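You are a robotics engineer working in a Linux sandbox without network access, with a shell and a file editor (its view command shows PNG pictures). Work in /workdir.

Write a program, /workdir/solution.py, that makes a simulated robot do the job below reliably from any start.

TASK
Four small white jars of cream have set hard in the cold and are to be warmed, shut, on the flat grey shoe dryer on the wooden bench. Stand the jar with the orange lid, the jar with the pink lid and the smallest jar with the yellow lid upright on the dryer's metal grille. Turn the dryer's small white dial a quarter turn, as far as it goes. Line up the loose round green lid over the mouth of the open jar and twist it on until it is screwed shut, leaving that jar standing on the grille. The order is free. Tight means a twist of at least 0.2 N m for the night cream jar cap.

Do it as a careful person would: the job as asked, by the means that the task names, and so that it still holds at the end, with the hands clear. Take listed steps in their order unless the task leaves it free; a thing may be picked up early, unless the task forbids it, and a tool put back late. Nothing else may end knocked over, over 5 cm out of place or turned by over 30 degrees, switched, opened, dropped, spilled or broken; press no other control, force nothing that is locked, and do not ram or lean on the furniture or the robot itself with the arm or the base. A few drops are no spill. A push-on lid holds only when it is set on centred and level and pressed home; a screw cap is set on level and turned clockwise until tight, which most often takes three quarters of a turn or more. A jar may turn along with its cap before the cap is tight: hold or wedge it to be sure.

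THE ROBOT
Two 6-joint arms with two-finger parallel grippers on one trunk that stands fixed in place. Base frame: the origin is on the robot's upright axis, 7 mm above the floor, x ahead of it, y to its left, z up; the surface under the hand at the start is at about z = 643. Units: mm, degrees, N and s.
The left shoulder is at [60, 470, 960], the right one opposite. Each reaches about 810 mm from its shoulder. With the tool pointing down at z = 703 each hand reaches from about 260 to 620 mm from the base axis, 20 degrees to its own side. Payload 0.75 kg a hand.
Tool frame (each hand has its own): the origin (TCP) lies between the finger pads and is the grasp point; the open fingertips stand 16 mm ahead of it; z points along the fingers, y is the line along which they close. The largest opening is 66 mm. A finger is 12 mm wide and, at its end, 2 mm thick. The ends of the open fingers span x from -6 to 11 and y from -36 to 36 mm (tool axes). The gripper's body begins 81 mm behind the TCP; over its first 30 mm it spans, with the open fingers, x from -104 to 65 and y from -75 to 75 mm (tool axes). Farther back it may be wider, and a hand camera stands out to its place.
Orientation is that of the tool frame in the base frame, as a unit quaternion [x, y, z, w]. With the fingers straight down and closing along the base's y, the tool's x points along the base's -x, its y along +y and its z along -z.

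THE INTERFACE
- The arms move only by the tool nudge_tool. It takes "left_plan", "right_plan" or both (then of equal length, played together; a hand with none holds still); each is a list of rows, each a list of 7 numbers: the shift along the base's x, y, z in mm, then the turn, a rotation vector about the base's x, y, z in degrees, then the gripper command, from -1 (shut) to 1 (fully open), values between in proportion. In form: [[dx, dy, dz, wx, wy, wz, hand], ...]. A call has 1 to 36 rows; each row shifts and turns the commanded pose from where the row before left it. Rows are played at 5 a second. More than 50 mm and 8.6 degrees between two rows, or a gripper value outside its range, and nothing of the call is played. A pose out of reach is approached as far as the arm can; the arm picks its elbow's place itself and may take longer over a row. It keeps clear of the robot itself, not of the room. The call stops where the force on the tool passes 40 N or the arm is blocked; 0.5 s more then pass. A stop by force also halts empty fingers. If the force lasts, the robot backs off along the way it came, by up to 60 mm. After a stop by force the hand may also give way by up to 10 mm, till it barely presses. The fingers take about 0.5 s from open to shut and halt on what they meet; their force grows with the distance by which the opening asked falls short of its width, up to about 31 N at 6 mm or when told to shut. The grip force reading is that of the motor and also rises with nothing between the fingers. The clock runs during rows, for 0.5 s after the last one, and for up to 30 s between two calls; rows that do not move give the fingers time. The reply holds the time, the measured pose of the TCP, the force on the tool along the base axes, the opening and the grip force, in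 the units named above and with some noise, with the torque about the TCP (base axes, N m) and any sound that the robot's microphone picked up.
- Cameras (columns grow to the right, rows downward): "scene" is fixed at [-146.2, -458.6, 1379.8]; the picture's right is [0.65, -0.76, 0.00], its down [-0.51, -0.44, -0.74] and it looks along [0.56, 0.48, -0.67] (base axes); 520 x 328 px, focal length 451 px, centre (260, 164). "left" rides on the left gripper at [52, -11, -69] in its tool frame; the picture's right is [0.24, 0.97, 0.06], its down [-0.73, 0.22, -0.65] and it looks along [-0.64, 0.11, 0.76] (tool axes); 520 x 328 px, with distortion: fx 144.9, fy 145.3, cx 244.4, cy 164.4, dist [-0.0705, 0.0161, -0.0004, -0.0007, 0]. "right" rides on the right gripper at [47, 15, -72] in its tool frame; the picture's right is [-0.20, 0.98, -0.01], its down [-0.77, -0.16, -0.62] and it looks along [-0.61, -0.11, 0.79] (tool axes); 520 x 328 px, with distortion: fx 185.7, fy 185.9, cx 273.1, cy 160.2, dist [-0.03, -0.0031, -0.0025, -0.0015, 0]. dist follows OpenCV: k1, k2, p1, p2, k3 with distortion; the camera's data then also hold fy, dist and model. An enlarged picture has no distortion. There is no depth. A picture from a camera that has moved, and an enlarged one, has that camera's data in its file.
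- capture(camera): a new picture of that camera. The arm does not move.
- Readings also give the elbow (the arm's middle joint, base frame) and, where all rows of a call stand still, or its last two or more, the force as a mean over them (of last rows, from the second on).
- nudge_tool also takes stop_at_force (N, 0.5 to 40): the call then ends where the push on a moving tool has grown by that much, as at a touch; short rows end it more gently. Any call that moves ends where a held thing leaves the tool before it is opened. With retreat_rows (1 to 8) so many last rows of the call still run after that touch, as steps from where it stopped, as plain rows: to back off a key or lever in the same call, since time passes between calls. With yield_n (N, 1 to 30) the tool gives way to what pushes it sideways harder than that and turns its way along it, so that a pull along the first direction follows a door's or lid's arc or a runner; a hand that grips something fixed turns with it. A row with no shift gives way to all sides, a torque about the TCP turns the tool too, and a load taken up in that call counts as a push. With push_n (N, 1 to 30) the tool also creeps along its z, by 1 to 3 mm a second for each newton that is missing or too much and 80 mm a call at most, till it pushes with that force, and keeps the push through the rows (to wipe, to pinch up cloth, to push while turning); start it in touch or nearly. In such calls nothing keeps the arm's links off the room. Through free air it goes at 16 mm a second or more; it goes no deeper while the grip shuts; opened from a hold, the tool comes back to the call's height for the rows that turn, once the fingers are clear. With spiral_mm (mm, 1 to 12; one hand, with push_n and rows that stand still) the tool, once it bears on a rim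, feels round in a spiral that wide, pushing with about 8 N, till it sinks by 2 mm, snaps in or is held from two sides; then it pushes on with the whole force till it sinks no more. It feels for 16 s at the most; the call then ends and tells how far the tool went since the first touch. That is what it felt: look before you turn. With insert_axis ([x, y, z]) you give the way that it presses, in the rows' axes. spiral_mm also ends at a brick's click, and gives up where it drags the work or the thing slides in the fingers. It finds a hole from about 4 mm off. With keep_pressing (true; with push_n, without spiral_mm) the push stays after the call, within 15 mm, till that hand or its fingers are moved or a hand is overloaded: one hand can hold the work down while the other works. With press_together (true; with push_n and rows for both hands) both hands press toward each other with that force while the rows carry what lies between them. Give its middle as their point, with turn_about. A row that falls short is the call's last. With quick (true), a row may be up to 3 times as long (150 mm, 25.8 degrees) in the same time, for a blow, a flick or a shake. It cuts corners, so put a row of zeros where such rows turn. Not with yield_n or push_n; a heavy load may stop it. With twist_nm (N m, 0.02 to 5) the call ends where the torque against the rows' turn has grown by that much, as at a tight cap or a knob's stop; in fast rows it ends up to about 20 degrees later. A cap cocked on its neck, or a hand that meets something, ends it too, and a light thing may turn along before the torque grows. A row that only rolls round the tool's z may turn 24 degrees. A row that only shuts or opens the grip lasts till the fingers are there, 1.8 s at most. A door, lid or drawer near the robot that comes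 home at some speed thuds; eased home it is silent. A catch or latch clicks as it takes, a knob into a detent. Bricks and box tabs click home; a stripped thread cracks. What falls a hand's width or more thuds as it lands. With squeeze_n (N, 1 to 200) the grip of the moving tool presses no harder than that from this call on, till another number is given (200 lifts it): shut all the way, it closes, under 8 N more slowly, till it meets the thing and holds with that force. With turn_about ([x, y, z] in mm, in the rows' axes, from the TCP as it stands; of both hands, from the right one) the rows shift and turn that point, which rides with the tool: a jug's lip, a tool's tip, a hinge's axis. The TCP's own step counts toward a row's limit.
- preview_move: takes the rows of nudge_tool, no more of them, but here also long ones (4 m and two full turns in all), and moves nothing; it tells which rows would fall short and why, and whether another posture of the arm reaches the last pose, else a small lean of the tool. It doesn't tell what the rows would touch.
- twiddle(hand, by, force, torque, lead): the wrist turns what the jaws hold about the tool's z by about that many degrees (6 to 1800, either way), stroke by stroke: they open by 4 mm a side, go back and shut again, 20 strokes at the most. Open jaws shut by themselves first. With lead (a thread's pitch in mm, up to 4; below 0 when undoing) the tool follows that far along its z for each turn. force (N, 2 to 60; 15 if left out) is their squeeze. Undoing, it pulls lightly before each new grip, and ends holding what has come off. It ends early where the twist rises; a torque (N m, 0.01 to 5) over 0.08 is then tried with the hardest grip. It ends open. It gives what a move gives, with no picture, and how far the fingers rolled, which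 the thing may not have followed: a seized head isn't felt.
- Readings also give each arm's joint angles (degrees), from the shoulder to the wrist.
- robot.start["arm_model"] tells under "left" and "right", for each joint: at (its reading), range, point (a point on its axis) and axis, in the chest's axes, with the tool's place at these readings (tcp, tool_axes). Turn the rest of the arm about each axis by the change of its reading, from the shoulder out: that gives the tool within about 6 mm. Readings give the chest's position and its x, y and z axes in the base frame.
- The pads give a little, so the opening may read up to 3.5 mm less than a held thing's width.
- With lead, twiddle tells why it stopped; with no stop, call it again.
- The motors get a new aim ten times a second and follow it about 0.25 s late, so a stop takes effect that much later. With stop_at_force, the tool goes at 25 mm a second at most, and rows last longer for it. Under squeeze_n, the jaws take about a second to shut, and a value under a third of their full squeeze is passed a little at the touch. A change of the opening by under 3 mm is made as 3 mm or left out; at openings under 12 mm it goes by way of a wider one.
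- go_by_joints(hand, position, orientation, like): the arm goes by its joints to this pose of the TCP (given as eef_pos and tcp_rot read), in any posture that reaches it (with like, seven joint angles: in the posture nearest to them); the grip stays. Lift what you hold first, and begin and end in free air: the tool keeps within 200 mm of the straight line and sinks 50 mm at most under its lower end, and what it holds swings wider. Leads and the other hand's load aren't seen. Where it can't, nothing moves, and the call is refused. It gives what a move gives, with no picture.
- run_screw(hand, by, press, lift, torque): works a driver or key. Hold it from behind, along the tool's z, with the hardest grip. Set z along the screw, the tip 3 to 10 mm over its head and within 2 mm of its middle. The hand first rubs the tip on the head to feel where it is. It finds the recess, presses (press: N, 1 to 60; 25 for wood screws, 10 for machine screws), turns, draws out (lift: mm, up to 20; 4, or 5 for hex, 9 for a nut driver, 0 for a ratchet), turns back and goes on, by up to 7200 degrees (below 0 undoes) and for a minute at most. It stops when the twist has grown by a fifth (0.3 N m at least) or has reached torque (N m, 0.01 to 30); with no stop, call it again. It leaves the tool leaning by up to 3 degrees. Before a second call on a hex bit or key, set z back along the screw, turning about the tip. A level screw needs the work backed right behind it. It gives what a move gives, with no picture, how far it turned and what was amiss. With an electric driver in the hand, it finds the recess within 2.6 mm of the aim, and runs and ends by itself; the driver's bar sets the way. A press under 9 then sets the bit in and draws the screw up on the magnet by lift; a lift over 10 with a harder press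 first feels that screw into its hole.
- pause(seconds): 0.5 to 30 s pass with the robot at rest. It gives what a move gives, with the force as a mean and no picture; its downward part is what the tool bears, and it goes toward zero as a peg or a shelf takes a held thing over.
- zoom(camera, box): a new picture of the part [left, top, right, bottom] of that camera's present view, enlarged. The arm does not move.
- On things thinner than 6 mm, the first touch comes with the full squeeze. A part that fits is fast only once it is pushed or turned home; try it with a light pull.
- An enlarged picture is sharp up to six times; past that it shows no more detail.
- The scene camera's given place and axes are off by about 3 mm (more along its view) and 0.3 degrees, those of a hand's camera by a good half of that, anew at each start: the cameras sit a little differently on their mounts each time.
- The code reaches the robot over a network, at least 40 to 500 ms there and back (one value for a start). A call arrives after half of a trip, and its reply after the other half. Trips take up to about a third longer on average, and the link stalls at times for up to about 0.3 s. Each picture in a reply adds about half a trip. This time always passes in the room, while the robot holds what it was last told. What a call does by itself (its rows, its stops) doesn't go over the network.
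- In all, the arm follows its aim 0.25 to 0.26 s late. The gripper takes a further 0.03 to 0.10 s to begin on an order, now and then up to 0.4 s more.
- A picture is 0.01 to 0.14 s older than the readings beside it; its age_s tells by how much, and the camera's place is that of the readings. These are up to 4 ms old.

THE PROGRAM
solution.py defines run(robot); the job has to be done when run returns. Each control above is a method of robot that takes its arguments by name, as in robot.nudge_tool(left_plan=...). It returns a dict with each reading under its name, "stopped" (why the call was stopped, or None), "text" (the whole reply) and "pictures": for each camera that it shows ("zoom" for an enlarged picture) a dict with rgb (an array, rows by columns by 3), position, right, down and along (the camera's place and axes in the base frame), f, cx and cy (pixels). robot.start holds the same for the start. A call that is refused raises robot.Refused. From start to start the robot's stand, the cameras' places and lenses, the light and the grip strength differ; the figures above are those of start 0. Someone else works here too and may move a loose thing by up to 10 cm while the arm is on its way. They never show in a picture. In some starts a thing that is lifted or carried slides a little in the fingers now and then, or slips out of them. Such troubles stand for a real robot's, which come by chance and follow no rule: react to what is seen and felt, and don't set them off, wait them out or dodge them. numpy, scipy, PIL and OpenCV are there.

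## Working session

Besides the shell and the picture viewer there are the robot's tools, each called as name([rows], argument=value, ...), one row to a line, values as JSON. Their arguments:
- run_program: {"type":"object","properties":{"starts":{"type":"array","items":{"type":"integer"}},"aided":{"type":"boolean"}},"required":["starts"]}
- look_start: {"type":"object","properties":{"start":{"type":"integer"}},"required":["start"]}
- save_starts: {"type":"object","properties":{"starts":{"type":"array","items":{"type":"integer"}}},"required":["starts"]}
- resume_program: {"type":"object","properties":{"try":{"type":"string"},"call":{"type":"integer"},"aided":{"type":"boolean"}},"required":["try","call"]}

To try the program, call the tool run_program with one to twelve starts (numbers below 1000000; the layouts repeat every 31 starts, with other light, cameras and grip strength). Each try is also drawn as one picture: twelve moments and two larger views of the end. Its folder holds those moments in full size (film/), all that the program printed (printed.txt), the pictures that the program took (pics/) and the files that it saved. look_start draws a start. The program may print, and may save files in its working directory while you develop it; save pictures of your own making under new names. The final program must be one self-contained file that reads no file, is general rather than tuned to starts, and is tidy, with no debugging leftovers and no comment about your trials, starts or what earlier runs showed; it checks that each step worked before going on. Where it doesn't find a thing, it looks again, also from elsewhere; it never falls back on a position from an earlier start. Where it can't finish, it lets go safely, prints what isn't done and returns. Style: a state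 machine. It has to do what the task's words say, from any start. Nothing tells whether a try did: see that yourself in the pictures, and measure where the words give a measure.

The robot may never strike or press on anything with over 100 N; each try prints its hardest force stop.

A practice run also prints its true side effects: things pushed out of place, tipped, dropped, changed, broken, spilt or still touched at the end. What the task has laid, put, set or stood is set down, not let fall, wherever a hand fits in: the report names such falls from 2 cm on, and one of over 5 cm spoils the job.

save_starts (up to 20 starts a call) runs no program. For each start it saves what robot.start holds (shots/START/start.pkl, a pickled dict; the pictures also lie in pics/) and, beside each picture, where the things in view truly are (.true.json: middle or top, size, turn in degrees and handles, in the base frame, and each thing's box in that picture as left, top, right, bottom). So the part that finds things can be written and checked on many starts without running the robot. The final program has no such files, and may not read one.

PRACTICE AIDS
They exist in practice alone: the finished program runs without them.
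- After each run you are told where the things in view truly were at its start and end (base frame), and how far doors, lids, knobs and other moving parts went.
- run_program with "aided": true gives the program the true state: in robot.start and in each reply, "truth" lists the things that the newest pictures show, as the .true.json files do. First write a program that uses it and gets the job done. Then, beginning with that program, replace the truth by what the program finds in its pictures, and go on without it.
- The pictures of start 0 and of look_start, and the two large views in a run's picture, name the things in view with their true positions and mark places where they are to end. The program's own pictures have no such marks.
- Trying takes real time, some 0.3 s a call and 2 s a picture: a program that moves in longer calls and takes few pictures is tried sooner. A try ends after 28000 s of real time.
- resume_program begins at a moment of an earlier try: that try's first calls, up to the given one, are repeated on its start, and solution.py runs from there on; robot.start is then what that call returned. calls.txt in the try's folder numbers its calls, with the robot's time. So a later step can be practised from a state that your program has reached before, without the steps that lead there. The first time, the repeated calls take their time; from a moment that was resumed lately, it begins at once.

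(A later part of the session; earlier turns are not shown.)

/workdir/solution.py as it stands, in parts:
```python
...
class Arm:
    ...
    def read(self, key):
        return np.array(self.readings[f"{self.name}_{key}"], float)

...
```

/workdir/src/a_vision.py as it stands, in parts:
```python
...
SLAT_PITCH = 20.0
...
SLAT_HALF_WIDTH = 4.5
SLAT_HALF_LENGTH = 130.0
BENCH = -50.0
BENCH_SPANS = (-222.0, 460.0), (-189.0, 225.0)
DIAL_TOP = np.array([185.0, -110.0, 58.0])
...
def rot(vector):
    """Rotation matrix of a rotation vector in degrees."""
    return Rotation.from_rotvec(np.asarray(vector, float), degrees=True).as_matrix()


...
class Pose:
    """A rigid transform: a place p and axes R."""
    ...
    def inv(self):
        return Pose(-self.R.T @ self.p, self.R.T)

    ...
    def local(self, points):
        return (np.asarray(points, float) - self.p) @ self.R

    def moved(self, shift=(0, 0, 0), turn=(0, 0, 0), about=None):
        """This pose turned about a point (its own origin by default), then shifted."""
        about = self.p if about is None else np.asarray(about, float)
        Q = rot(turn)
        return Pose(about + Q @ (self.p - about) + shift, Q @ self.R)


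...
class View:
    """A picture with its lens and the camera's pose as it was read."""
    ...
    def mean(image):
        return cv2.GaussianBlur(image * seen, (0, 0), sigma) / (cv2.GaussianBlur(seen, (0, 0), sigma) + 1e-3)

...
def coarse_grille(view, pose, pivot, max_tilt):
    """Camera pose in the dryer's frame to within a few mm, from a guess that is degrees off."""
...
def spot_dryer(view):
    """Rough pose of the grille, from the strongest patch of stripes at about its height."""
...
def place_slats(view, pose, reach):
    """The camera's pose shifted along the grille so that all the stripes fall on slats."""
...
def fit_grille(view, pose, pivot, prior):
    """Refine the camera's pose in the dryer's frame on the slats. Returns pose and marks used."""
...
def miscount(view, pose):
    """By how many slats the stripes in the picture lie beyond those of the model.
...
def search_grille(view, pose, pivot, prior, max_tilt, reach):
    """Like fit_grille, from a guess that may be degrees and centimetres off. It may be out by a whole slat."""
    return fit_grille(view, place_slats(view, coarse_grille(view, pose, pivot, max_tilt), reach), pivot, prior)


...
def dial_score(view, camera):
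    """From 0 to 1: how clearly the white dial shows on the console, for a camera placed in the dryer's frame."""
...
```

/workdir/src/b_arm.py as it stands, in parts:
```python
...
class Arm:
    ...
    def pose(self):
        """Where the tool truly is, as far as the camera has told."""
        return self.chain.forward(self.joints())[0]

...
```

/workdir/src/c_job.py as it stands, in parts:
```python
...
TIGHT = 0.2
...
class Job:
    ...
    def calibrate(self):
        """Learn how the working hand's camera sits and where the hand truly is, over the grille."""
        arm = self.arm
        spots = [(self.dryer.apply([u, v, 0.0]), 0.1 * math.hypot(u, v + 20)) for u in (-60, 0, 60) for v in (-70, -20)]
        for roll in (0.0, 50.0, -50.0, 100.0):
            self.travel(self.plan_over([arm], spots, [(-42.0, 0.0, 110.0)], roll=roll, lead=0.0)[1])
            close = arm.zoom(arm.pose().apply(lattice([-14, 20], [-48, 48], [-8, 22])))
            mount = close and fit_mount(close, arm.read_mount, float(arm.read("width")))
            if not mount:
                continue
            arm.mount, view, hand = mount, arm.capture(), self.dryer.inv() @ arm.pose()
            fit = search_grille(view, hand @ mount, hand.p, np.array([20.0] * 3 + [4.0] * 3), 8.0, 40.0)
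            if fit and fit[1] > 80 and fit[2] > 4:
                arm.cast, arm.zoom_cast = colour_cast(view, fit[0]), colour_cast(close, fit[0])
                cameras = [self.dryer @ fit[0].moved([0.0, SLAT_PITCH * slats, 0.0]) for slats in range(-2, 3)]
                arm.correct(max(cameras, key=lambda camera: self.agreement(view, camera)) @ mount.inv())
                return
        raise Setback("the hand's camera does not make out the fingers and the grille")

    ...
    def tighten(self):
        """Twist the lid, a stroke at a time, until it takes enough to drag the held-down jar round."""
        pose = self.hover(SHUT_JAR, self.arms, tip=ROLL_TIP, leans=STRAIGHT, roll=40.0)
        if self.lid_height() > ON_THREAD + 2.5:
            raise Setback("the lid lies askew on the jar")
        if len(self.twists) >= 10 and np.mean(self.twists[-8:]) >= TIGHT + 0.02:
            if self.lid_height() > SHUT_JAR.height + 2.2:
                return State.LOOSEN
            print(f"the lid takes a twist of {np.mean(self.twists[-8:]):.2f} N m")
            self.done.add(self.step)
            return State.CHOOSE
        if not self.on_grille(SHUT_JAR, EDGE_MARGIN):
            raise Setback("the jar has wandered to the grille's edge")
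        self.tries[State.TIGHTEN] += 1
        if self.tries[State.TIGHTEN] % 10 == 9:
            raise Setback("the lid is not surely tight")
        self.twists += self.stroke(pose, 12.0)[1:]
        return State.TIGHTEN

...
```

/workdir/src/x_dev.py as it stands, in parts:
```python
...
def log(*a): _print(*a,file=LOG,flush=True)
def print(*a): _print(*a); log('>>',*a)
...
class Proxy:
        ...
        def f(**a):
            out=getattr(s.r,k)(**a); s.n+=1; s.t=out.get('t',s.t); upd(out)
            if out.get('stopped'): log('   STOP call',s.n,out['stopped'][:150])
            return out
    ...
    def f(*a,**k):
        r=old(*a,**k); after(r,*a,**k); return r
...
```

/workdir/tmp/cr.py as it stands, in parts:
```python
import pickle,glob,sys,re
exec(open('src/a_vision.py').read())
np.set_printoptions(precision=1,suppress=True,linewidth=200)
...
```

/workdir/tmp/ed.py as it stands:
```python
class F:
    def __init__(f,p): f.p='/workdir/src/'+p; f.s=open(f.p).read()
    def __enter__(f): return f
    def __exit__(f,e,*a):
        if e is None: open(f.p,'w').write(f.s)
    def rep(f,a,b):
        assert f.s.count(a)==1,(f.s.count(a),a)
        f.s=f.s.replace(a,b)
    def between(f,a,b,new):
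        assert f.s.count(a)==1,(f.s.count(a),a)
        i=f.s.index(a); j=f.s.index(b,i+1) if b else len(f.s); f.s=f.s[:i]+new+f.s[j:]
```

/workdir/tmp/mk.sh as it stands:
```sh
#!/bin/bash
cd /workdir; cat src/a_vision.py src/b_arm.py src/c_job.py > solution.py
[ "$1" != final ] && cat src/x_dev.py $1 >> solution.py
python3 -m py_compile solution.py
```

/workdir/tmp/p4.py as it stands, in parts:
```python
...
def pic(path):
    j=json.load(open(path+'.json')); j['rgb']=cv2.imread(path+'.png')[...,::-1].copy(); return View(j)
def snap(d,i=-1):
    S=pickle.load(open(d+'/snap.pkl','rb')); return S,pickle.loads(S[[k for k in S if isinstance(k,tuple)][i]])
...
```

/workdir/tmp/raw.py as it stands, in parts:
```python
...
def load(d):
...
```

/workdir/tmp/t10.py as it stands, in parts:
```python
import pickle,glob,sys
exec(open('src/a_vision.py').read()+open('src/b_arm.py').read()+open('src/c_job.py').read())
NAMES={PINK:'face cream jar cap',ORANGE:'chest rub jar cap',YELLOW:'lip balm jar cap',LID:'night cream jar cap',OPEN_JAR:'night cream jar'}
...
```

```bash
cd /workdir; cat > tmp/p5.py <<'E'
from p4 import *
from multiprocessing import Pool
def one(d):
    try: S,z=snap(d)
    except Exception: return
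    if 'shoe dryer grille' not in S['truth0'] or z['dryer'] is None: return
    g=S['truth0']['shoe dryer grille']; T=Pose(g['top'],rot([0,0,g['yaw']]))
    try:
        D=spot_dryer(pic(d+'/pics/001_scene')); v=pic(sorted(glob.glob(d+'/pics/*_zoom.png'))[0][:-4])
    except Exception: return
    if D is None: return
    prior=np.array([30.0, 30.0, 30.0, 0.1, 0.1, 10.0])
    st=place_slats(v,coarse_grille(v,D.inv()@v.pose,np.zeros(3),0.0),90.)
    out=[]
    for du in (0,-25,25):
        fit=fit_grille(v,st.moved([du,0,0]),np.zeros(3),prior)
        if not fit: out.append((-1,np.zeros(3),0)); continue
        cam=fit[0].moved([0.0,-SLAT_PITCH*miscount(v,fit[0]),0.0])
        out.append((int(fit[2]),T.local((v.pose@cam.inv()).p),dial_score(v,cam)))
    return d[5:],out
if __name__=='__main__':
    seen={}
    for d in sorted(glob.glob('runs/0[3-6]*_start*')):
        if os.path.exists(d+'/snap.pkl') and os.path.exists(d+'/pics/001_scene.png'): seen[d.split('start')[1]]=d
    R=[r for r in Pool(2).map(one,list(seen.values())) if r]
    pickle.dump(R,open('tmp/p5.pkl','wb')); print(len(R))
    for d,o in R:
        b=max(o,key=lambda x:x[0])
        if o[0][0]<5 or abs(o[0][1][0])>14 or abs(o[0][1][1])>14 or np.abs(b[1]-o[0][1]).max()>4 or o[0][2]<.5: print(d,*[f'| {n} {e.round()} {s:.1f}' for n,e,s in o])
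E
time PYTHONPATH=tmp python3 tmp/p5.py
```

```text
Traceback (most recent call last):
  File "/workdir/tmp/p5.py", line 1, in <module>
    from p4 import *
  File "/workdir/tmp/p4.py", line 2, in <module>
    src=''.join(open(f'/workdir/src/{n}.py').read() for n in('a_vision','b_arm','c_job')); exec(src)
                                                                                           ~~~~^^^^^
  File "<string>", line 15, in <module>
ModuleNotFoundError: No module named 'cv2'

real	0m0.192s
user	0m0.188s
sys	0m0.044s
```

```bash
cd /workdir; time python3 tmp/p5.py
```

```text
119
035_start24 | 3 [-4. -3.  3.] 1.0 | 1 [28. -3.  3.] 0.0 | 1 [-32.  -3.   3.] 0.0
062_start199 | 1 [-25.  -2.   8.] 0.0 | 10 [ 9. -1.  7.] 1.0 | 1 [-43.  -2.   8.] 0.0
real	0m23.995s
user	0m38.088s
sys	0m6.899s
```

```bash
cd /workdir/tmp; python3 - <<'E'
from ed import F
with F('a_vision.py') as f:
    f.rep('''    return fit_grille(view, place_slats(view, coarse_grille(view, pose, pivot, max_tilt), reach), pivot, prior)
''','''    start, best = place_slats(view, coarse_grille(view, pose, pivot, max_tilt), reach), None
    for along in (0.0, -25.0, 25.0):  # only the slats' ends tell the place along them
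        if not best or best[2] < ENOUGH_ENDS:
            fit = fit_grille(view, start.moved([along, 0.0, 0.0]), pivot, prior)
            best = max(best, fit, key=lambda fit: fit[2] if fit else -1)
    return best
''')
    f.rep('''SLAT_HALF_LENGTH = 130.0
''','''SLAT_HALF_LENGTH = 130.0
ENOUGH_ENDS = 5
''')
with F('c_job.py') as f:
    f.rep('fit[2] > 4:','fit[2] >= ENOUGH_ENDS:')
E
cd ..; python3 tmp/p4.py | sed 's/np.int64//g; s/array//g'; cat > tmp/p6.py <<'E'
from p4 import *
from multiprocessing import Pool
def one(d):
    try: X=[x for x in pickle.load(open(d+'/data.pkl','rb')) if x['tag']=='calib']
    except Exception: return []
    best={}
    for x in X:
        k=x['pic']['rgb'].sum()
        if k not in best or x['more'][0]>best[k]['more'][0]: best[k]=x
    out=[]
    for x in best.values():
        v=View(x['pic']); pivot=x['more'][1]; prior=np.array([20.]*3+[4.]*3)
        st=place_slats(v,coarse_grille(v,v.pose,pivot,8.),40.)
        fits=[fit_grille(v,st.moved([du,0,0]),pivot,prior) for du in(0,-25,25)]
        out.append((d[5:],x['more'][0],[(int(f[2]),f[0].p-v.pose.p) if f else (-1,np.zeros(3)) for f in fits]))
    return out
if __name__=='__main__':
    R=sum(Pool(2).map(one,sorted(glob.glob('runs/0[4-6]*_start*'))),[]); print(len(R))
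    for d,a,o in R:
        if o[0][0]<7 or any(n>2 and abs(e[0])>3 for n,e in o) or a<0.2: print(d,'%.1f'%a,*[f'| {n} {e.round()}' for n,e in o])
E
python3 tmp/p6.py
```

```text
229_left.png coarse [ 2.7 -5.3 -0.9] [40.  10.  -4.5] (((174), (11)), ([15.5,  7.2,  4.2]), ([ 1.1, -3.9,  0.5]))
237_left.png coarse [ 1.7 -4.7 -0.9] [20.   6.  -4.6] (((165), (3)), ([17.4,  3.3,  4.4]), ([ 0.2, -4.2,  0.1]))
242_left.png coarse [ 2.7 -4.7  0. ] [ 36.  -10.   -2.3] (((179), (15)), ([ 14.1, -10.7,   3.8]), ([ 1.4, -3.7,  1. ]))
249_left.png coarse [ 1.7 -4.7 -0.9] [20.   6.  -4.6] (((167), (3)), ([17.5,  3.1,  4.6]), ([ 0.1, -4.2,  0. ]))
258_left.png coarse [ 2.7 -5.3 -0.9] [40.  10.  -4.5] (((178), (11)), ([15.4,  7.4,  4.4]), ([ 1.1, -3.9,  0.5]))
265_left.png coarse [ 1.7 -4.7 -0.9] [14.   6.  -4.6] (((162), (3)), ([17.1,  3.4,  4.1]), ([ 0.2, -4.2, -0. ]))
272_left.png coarse [ 2.7 -5.7 -0.9] [26.  -8.  -4.5] (((182), (16)), ([ 14.1, -10.4,   4. ]), ([ 1.3, -3.7,  1. ]))
dryer err [-25.1  -2.5   8.3] -0.26905218723258173 [ 0.1 -0.1 -0. ]
133
041_start124 -0.3 | 10 [0. 0. 0.] | 10 [0. 0. 0.] | 1 [30. -0. -0.]
041_start125 -0.1 | 8 [0. 0. 0.] | 8 [0. 0. 0.] | 1 [44. -0.  0.]
041_start128 0.0 | 17 [ 0. -0. -0.] | 2 [-34.  -0.  -0.] | 1 [36. -0.  0.]
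042_start121 0.1 | 17 [ 0.  0. -0.] | 1 [-17.  -0.  -0.] | 0 [25. -0.  0.]
042_start131 1.7 | 13 [ 0. -0. -0.] | 1 [-9.  0.  0.] | 3 [49.  0.  0.]
042_start134 2.1 | 12 [ 0. -0. -0.] | 0 [-21.  -0.  -0.] | 3 [48.  0.  0.]
047_start201 -0.1 | 16 [-0. -0.  0.] | 1 [-15.   0.  -0.] | 1 [41.  0. -0.]
050_start149 1.5 | 12 [ 0. -0. -0.] | 3 [-14.  -0.   0.] | 2 [11.  0. -0.]
051_start155 -0.2 | 9 [-0. 20. -0.] | 9 [-0. 20. -0.] | 1 [32. 20. -0.]
051_start156 1.4 | 14 [-0. -0.  0.] | 1 [-22.   0.  -0.] | 3 [42.  0.  0.]
051_start156 -0.0 | 7 [-0.  0.  0.] | 2 [-22.  -0.   0.] | 3 [11. -0.  0.]
051_start159 -0.0 | 16 [ 0.  0. -0.] | 1 [-22.  -0.  -0.] | 1 [31. -0. -0.]
051_start159 -0.1 | 10 [-0.  0. -0.] | 3 [-49.  -0.   0.] | 10 [-0.  0. -0.]
052_start140 -0.1 | 15 [ 0. -0. -0.] | 1 [-23.   0.  -0.] | 1 [34.  0. -0.]
052_start159 -0.0 | 17 [ 0. -0. -0.] | 1 [-25.   0.   0.] | 2 [38.  0.  0.]
052_start162 1.8 | 14 [-0. -0.  0.] | 1 [-14.   0.   0.] | 3 [40.  0.  0.]
052_start18 -0.2 | 9 [ 0. 20.  0.] | 9 [-0. 20.  0.] | 1 [38. 20. -0.]
053_start167 -0.1 | 15 [-0. 20.  0.] | 1 [-32.  20.   0.] | 1 [26. 20.  0.]
059_start177 1.1 | 11 [ 0. -0. -0.] | 3 [-12.  -0.  -0.] | 1 [50.  0. -0.]
059_start180 1.8 | 6 [ 0. -0.  0.] | 2 [-39.   0.  -0.] | 1 [35. -0.  0.]
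059_start183 1.3 | 12 [ 0. -0.  0.] | 3 [-23.   0.   0.] | 1 [22.  0.  0.]
059_start184 -0.1 | 13 [  0. -20.  -0.] | 13 [  0. -20.   0.] | 1 [ 35. -20.  -0.]
059_start186 -0.2 | 10 [-0.  0. -0.] | 10 [-0.  0. -0.] | 1 [30. -0. -0.]
059_start187 -0.1 | 9 [ 0. -0. -0.] | 1 [-18.  -0.  -0.] | 9 [ 0. -0. -0.]
060_start186 -0.2 | 10 [-0.  0. -0.] | 1 [-22.  -0.   0.] | 0 [27.  0.  0.]
061_start189 2.4 | 9 [ 0. -0. -0.] | 3 [-40.   0.  -0.] | 1 [27.  0. -0.]
062_start190 0.1 | 14 [ 0.  0. -0.] | 1 [-14.   0.  -0.] | 1 [40.  0. -0.]
062_start192 -0.1 | 14 [-0.  0.  0.] | 1 [-40.   0.   0.] | 1 [32. -0.  0.]
062_start194 -0.1 | 18 [0. 0. 0.] | 1 [-24.   0.   0.] | 1 [45. -0.  0.]
062_start198 -0.0 | 16 [ 0. 20. -0.] | 0 [-27.  20.   0.] | 1 [35. 20.  0.]
062_start199 -1.2 | 13 [-0. -0. -0.] | 1 [-24.   0.   0.] | 3 [32.  0.  0.]
062_start217 -0.1 | 10 [-0. 20. -0.] | 1 [-33.  20.   0.] | 1 [22. 20.  0.]
```

```bash
cd /workdir; python3 - <<'E'
import glob,re,numpy as np
n=0
for f in sorted(glob.glob('runs/0[456]*_start*/log.txt')):
    if int(f[5:8])<41: continue
    E=[np.array(re.findall(r'-?[\d.]+',l.split('err')[1])[:3],float) for l in open(f) if l.startswith('  measure') and 'err [' in l]
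    if not E: continue
    n+=1; E=np.array(E)
    if np.abs(E).max()>7: print(f[5:18],(np.abs(E).max(1)>7).sum(),len(E),E[np.abs(E).max(1).argmax()])
print(n)
E
for s in 198 217; do grep -A1 agree runs/062_start$s/log.txt | head -8; done
```

```text
041_start128/ 1 21 [10.  -0.5  0.6]
042_start121/ 1 21 [0.1 9.9 0.6]
047_start210/ 6 23 [-11.1   0.4  -0.6]
050_start140/ 20 20 [ -0.7 -41.7   0.3]
059_start184/ 18 18 [-0.9 22.2  0.5]
101
  agree -0.62 [-12.5  11.9   3.7]
  agree -0.02 [ 3.  -0.7  3.7]
  agree -1.07 [ 18.5 -13.3   3.7]
  correct [ 3.  -0.7  3.7] [-3.2  1.1 -1.6]
  agree -0.49 [-20.5  -1.6   2. ]
  agree 1.03 [-0.6  0.1  2. ]
  agree -0.39 [19.4  1.9  2. ]
  correct [-0.6  0.1  2. ] [-3.4 -2.5  2.2]
--
  agree -1.31 [-24.2  -6.6   5.7]
  agree -0.09 [-4.3 -4.9  5.7]
  agree -0.52 [15.6 -3.1  5.7]
```

```bash
cd /workdir; cat > tmp/p7.py <<'E'
from p4 import *
np.set_printoptions(precision=3)
for d in sorted(glob.glob('runs/062_start*')):
    S,z=snap(d); last={}; cw={'left':[],'right':[]}; ccw={'left':[],'right':[]}; used=Counter(); fz=[]
    for name,st,p,R,q,F,M in S['raw']:
        tw=-M@R[:,2]
        if st=='TIGHTEN':
            used[name]+=1
            if F[2]>20: fz.append(F[2])
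        if name in last and st not in('SCREW','TURN_DIAL') and abs(F[2])<12 and R[2,2]<-0.97:
            dq=q[5]-last[name]
            if abs(dq)>3: (cw if dq>0 else ccw)[name].append(tw)
        last[name]=q[5]
    a=used.most_common(1)[0][0]
    tw=[l for l in open(d+'/printed.txt') if 'takes a twist' in l][0].split()[-3]
    allt=[float(x) for l in open(d+'/log.txt') if l.startswith('  stroke') for x in l.split('jar')[0].split()[1:]]
    print(d[5:],a,'cw %.3f (%d) ccw %.3f (%d)'%(np.mean(cw[a]),len(cw[a]),np.mean(ccw[a]),len(ccw[a])),'sd %.3f'%np.std(cw[a]),'printed',tw,'top3 %.2f'%np.mean(sorted(allt)[-3:]),'Fz %.0f'%np.mean(fz))
E
python3 tmp/p7.py
```

```text
062_start190 right cw 0.009 (5) ccw 0.001 (13) sd 0.042 printed 0.28 top3 0.35 Fz 26
062_start191 left cw -0.018 (6) ccw 0.028 (10) sd 0.072 printed 0.28 top3 0.33 Fz 27
062_start192 right cw 0.029 (9) ccw -0.042 (6) sd 0.046 printed 0.31 top3 0.36 Fz 26
062_start193 right cw 0.032 (4) ccw -0.004 (5) sd 0.041 printed 0.29 top3 0.33 Fz 27
062_start194 right cw 0.003 (6) ccw 0.017 (10) sd 0.048 printed 0.30 top3 0.40 Fz 27
062_start195 right cw 0.018 (11) ccw -0.023 (9) sd 0.031 printed 0.34 top3 0.44 Fz 27
062_start196 right cw 0.014 (4) ccw -0.015 (7) sd 0.008 printed 0.25 top3 0.34 Fz 27
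062_start197 right cw 0.041 (9) ccw -0.023 (8) sd 0.024 printed 0.28 top3 0.32 Fz 27
062_start198 right cw -0.014 (6) ccw -0.004 (10) sd 0.049 printed 0.28 top3 0.34 Fz 26
062_start199 left cw 0.003 (7) ccw 0.033 (14) sd 0.045 printed 0.30 top3 0.41 Fz 27
062_start215 right cw 0.027 (9) ccw -0.058 (10) sd 0.042 printed 0.31 top3 0.36 Fz 27
062_start217 right cw 0.023 (8) ccw 0.004 (14) sd 0.045 printed 0.29 top3 0.36 Fz 27
```

```bash
cd /workdir; cat runs/0[456]*_start*/printed.txt | grep "takes a twist" | awk '{print $7}' | sort | uniq -c | tr '\n' ';'; echo; for d in runs/0[456]*_start*; do [ -f $d/log.txt ] && grep -c "^  stroke" $d/log.txt; done | sort -n | uniq -c | tr '\n' ';'
```

```text
      1 0.23;      1 0.24;      4 0.25;      4 0.26;      5 0.27;     12 0.28;      5 0.29;     10 0.30;     13 0.31;      7 0.32;     11 0.33;      5 0.34;      3 0.35;      2 0.36;      2 0.38;      1 0.40;
     27 0;     59 2;      8 3;      3 4;      3 5;      2 6;
```

```bash
cd /workdir/tmp; python3 - <<'E'
from ed import F
with F('c_job.py') as f:
    f.rep('''        if len(self.twists) >= 10 and np.mean(self.twists[-8:]) >= TIGHT + 0.02:
''','''        margin = np.interp(len(self.twists), [15, 35], [0.06, 0.03])  # for the wrist's friction and for noise
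        if len(self.twists) >= 10 and np.mean(self.twists[-8:]) >= TIGHT + margin:
''')
E
cd ..; bash tmp/mk.sh final; awk 'length>120' solution.py; wc -l solution.py; python3 -m pyflakes solution.py 2>&1 | head; grep -n -i -E "truth|pickle|open\(|start [0-9]|trial|debug|TODO|earlier run" solution.py | head; python3 - <<'E'
import ast,re
s=open('solution.py').read(); t=ast.parse(s)
names=[n.name for n in ast.walk(t) if isinstance(n,(ast.FunctionDef,ast.ClassDef))]+[x.id for n in t.body if isinstance(n,ast.Assign) for x in n.targets if isinstance(x,ast.Name)]
print([n for n in names if len(re.findall(r'\b'+n+r'\b',s,re.I))<2])
E
cp solution.py tmp/final_063.py; rm -rf src_bak5; cp -r src src_bak5
```

```text
2049 solution.py
python3.13: No module named pyflakes
231:    def trial(tilt):
239:        tilt = max(tilts, key=lambda t: trial(t)[0])
240:    _, turn, period = trial(tilt)
554:        trials = best + lattice(*[np.arange(-3, 4) * step] * 2, turns if axis is None else [0.0])
555:        middles, axes = middle + trials * [1, 1, 0], rot(trials * UP)[:, :, 0]
560:        best = trials[i]
845:            trial = chain(x)
846:            misses = [pose_miss(seen, trial.forward(q)[0]) for q, seen in self.fixes]
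['__matmul__']
```

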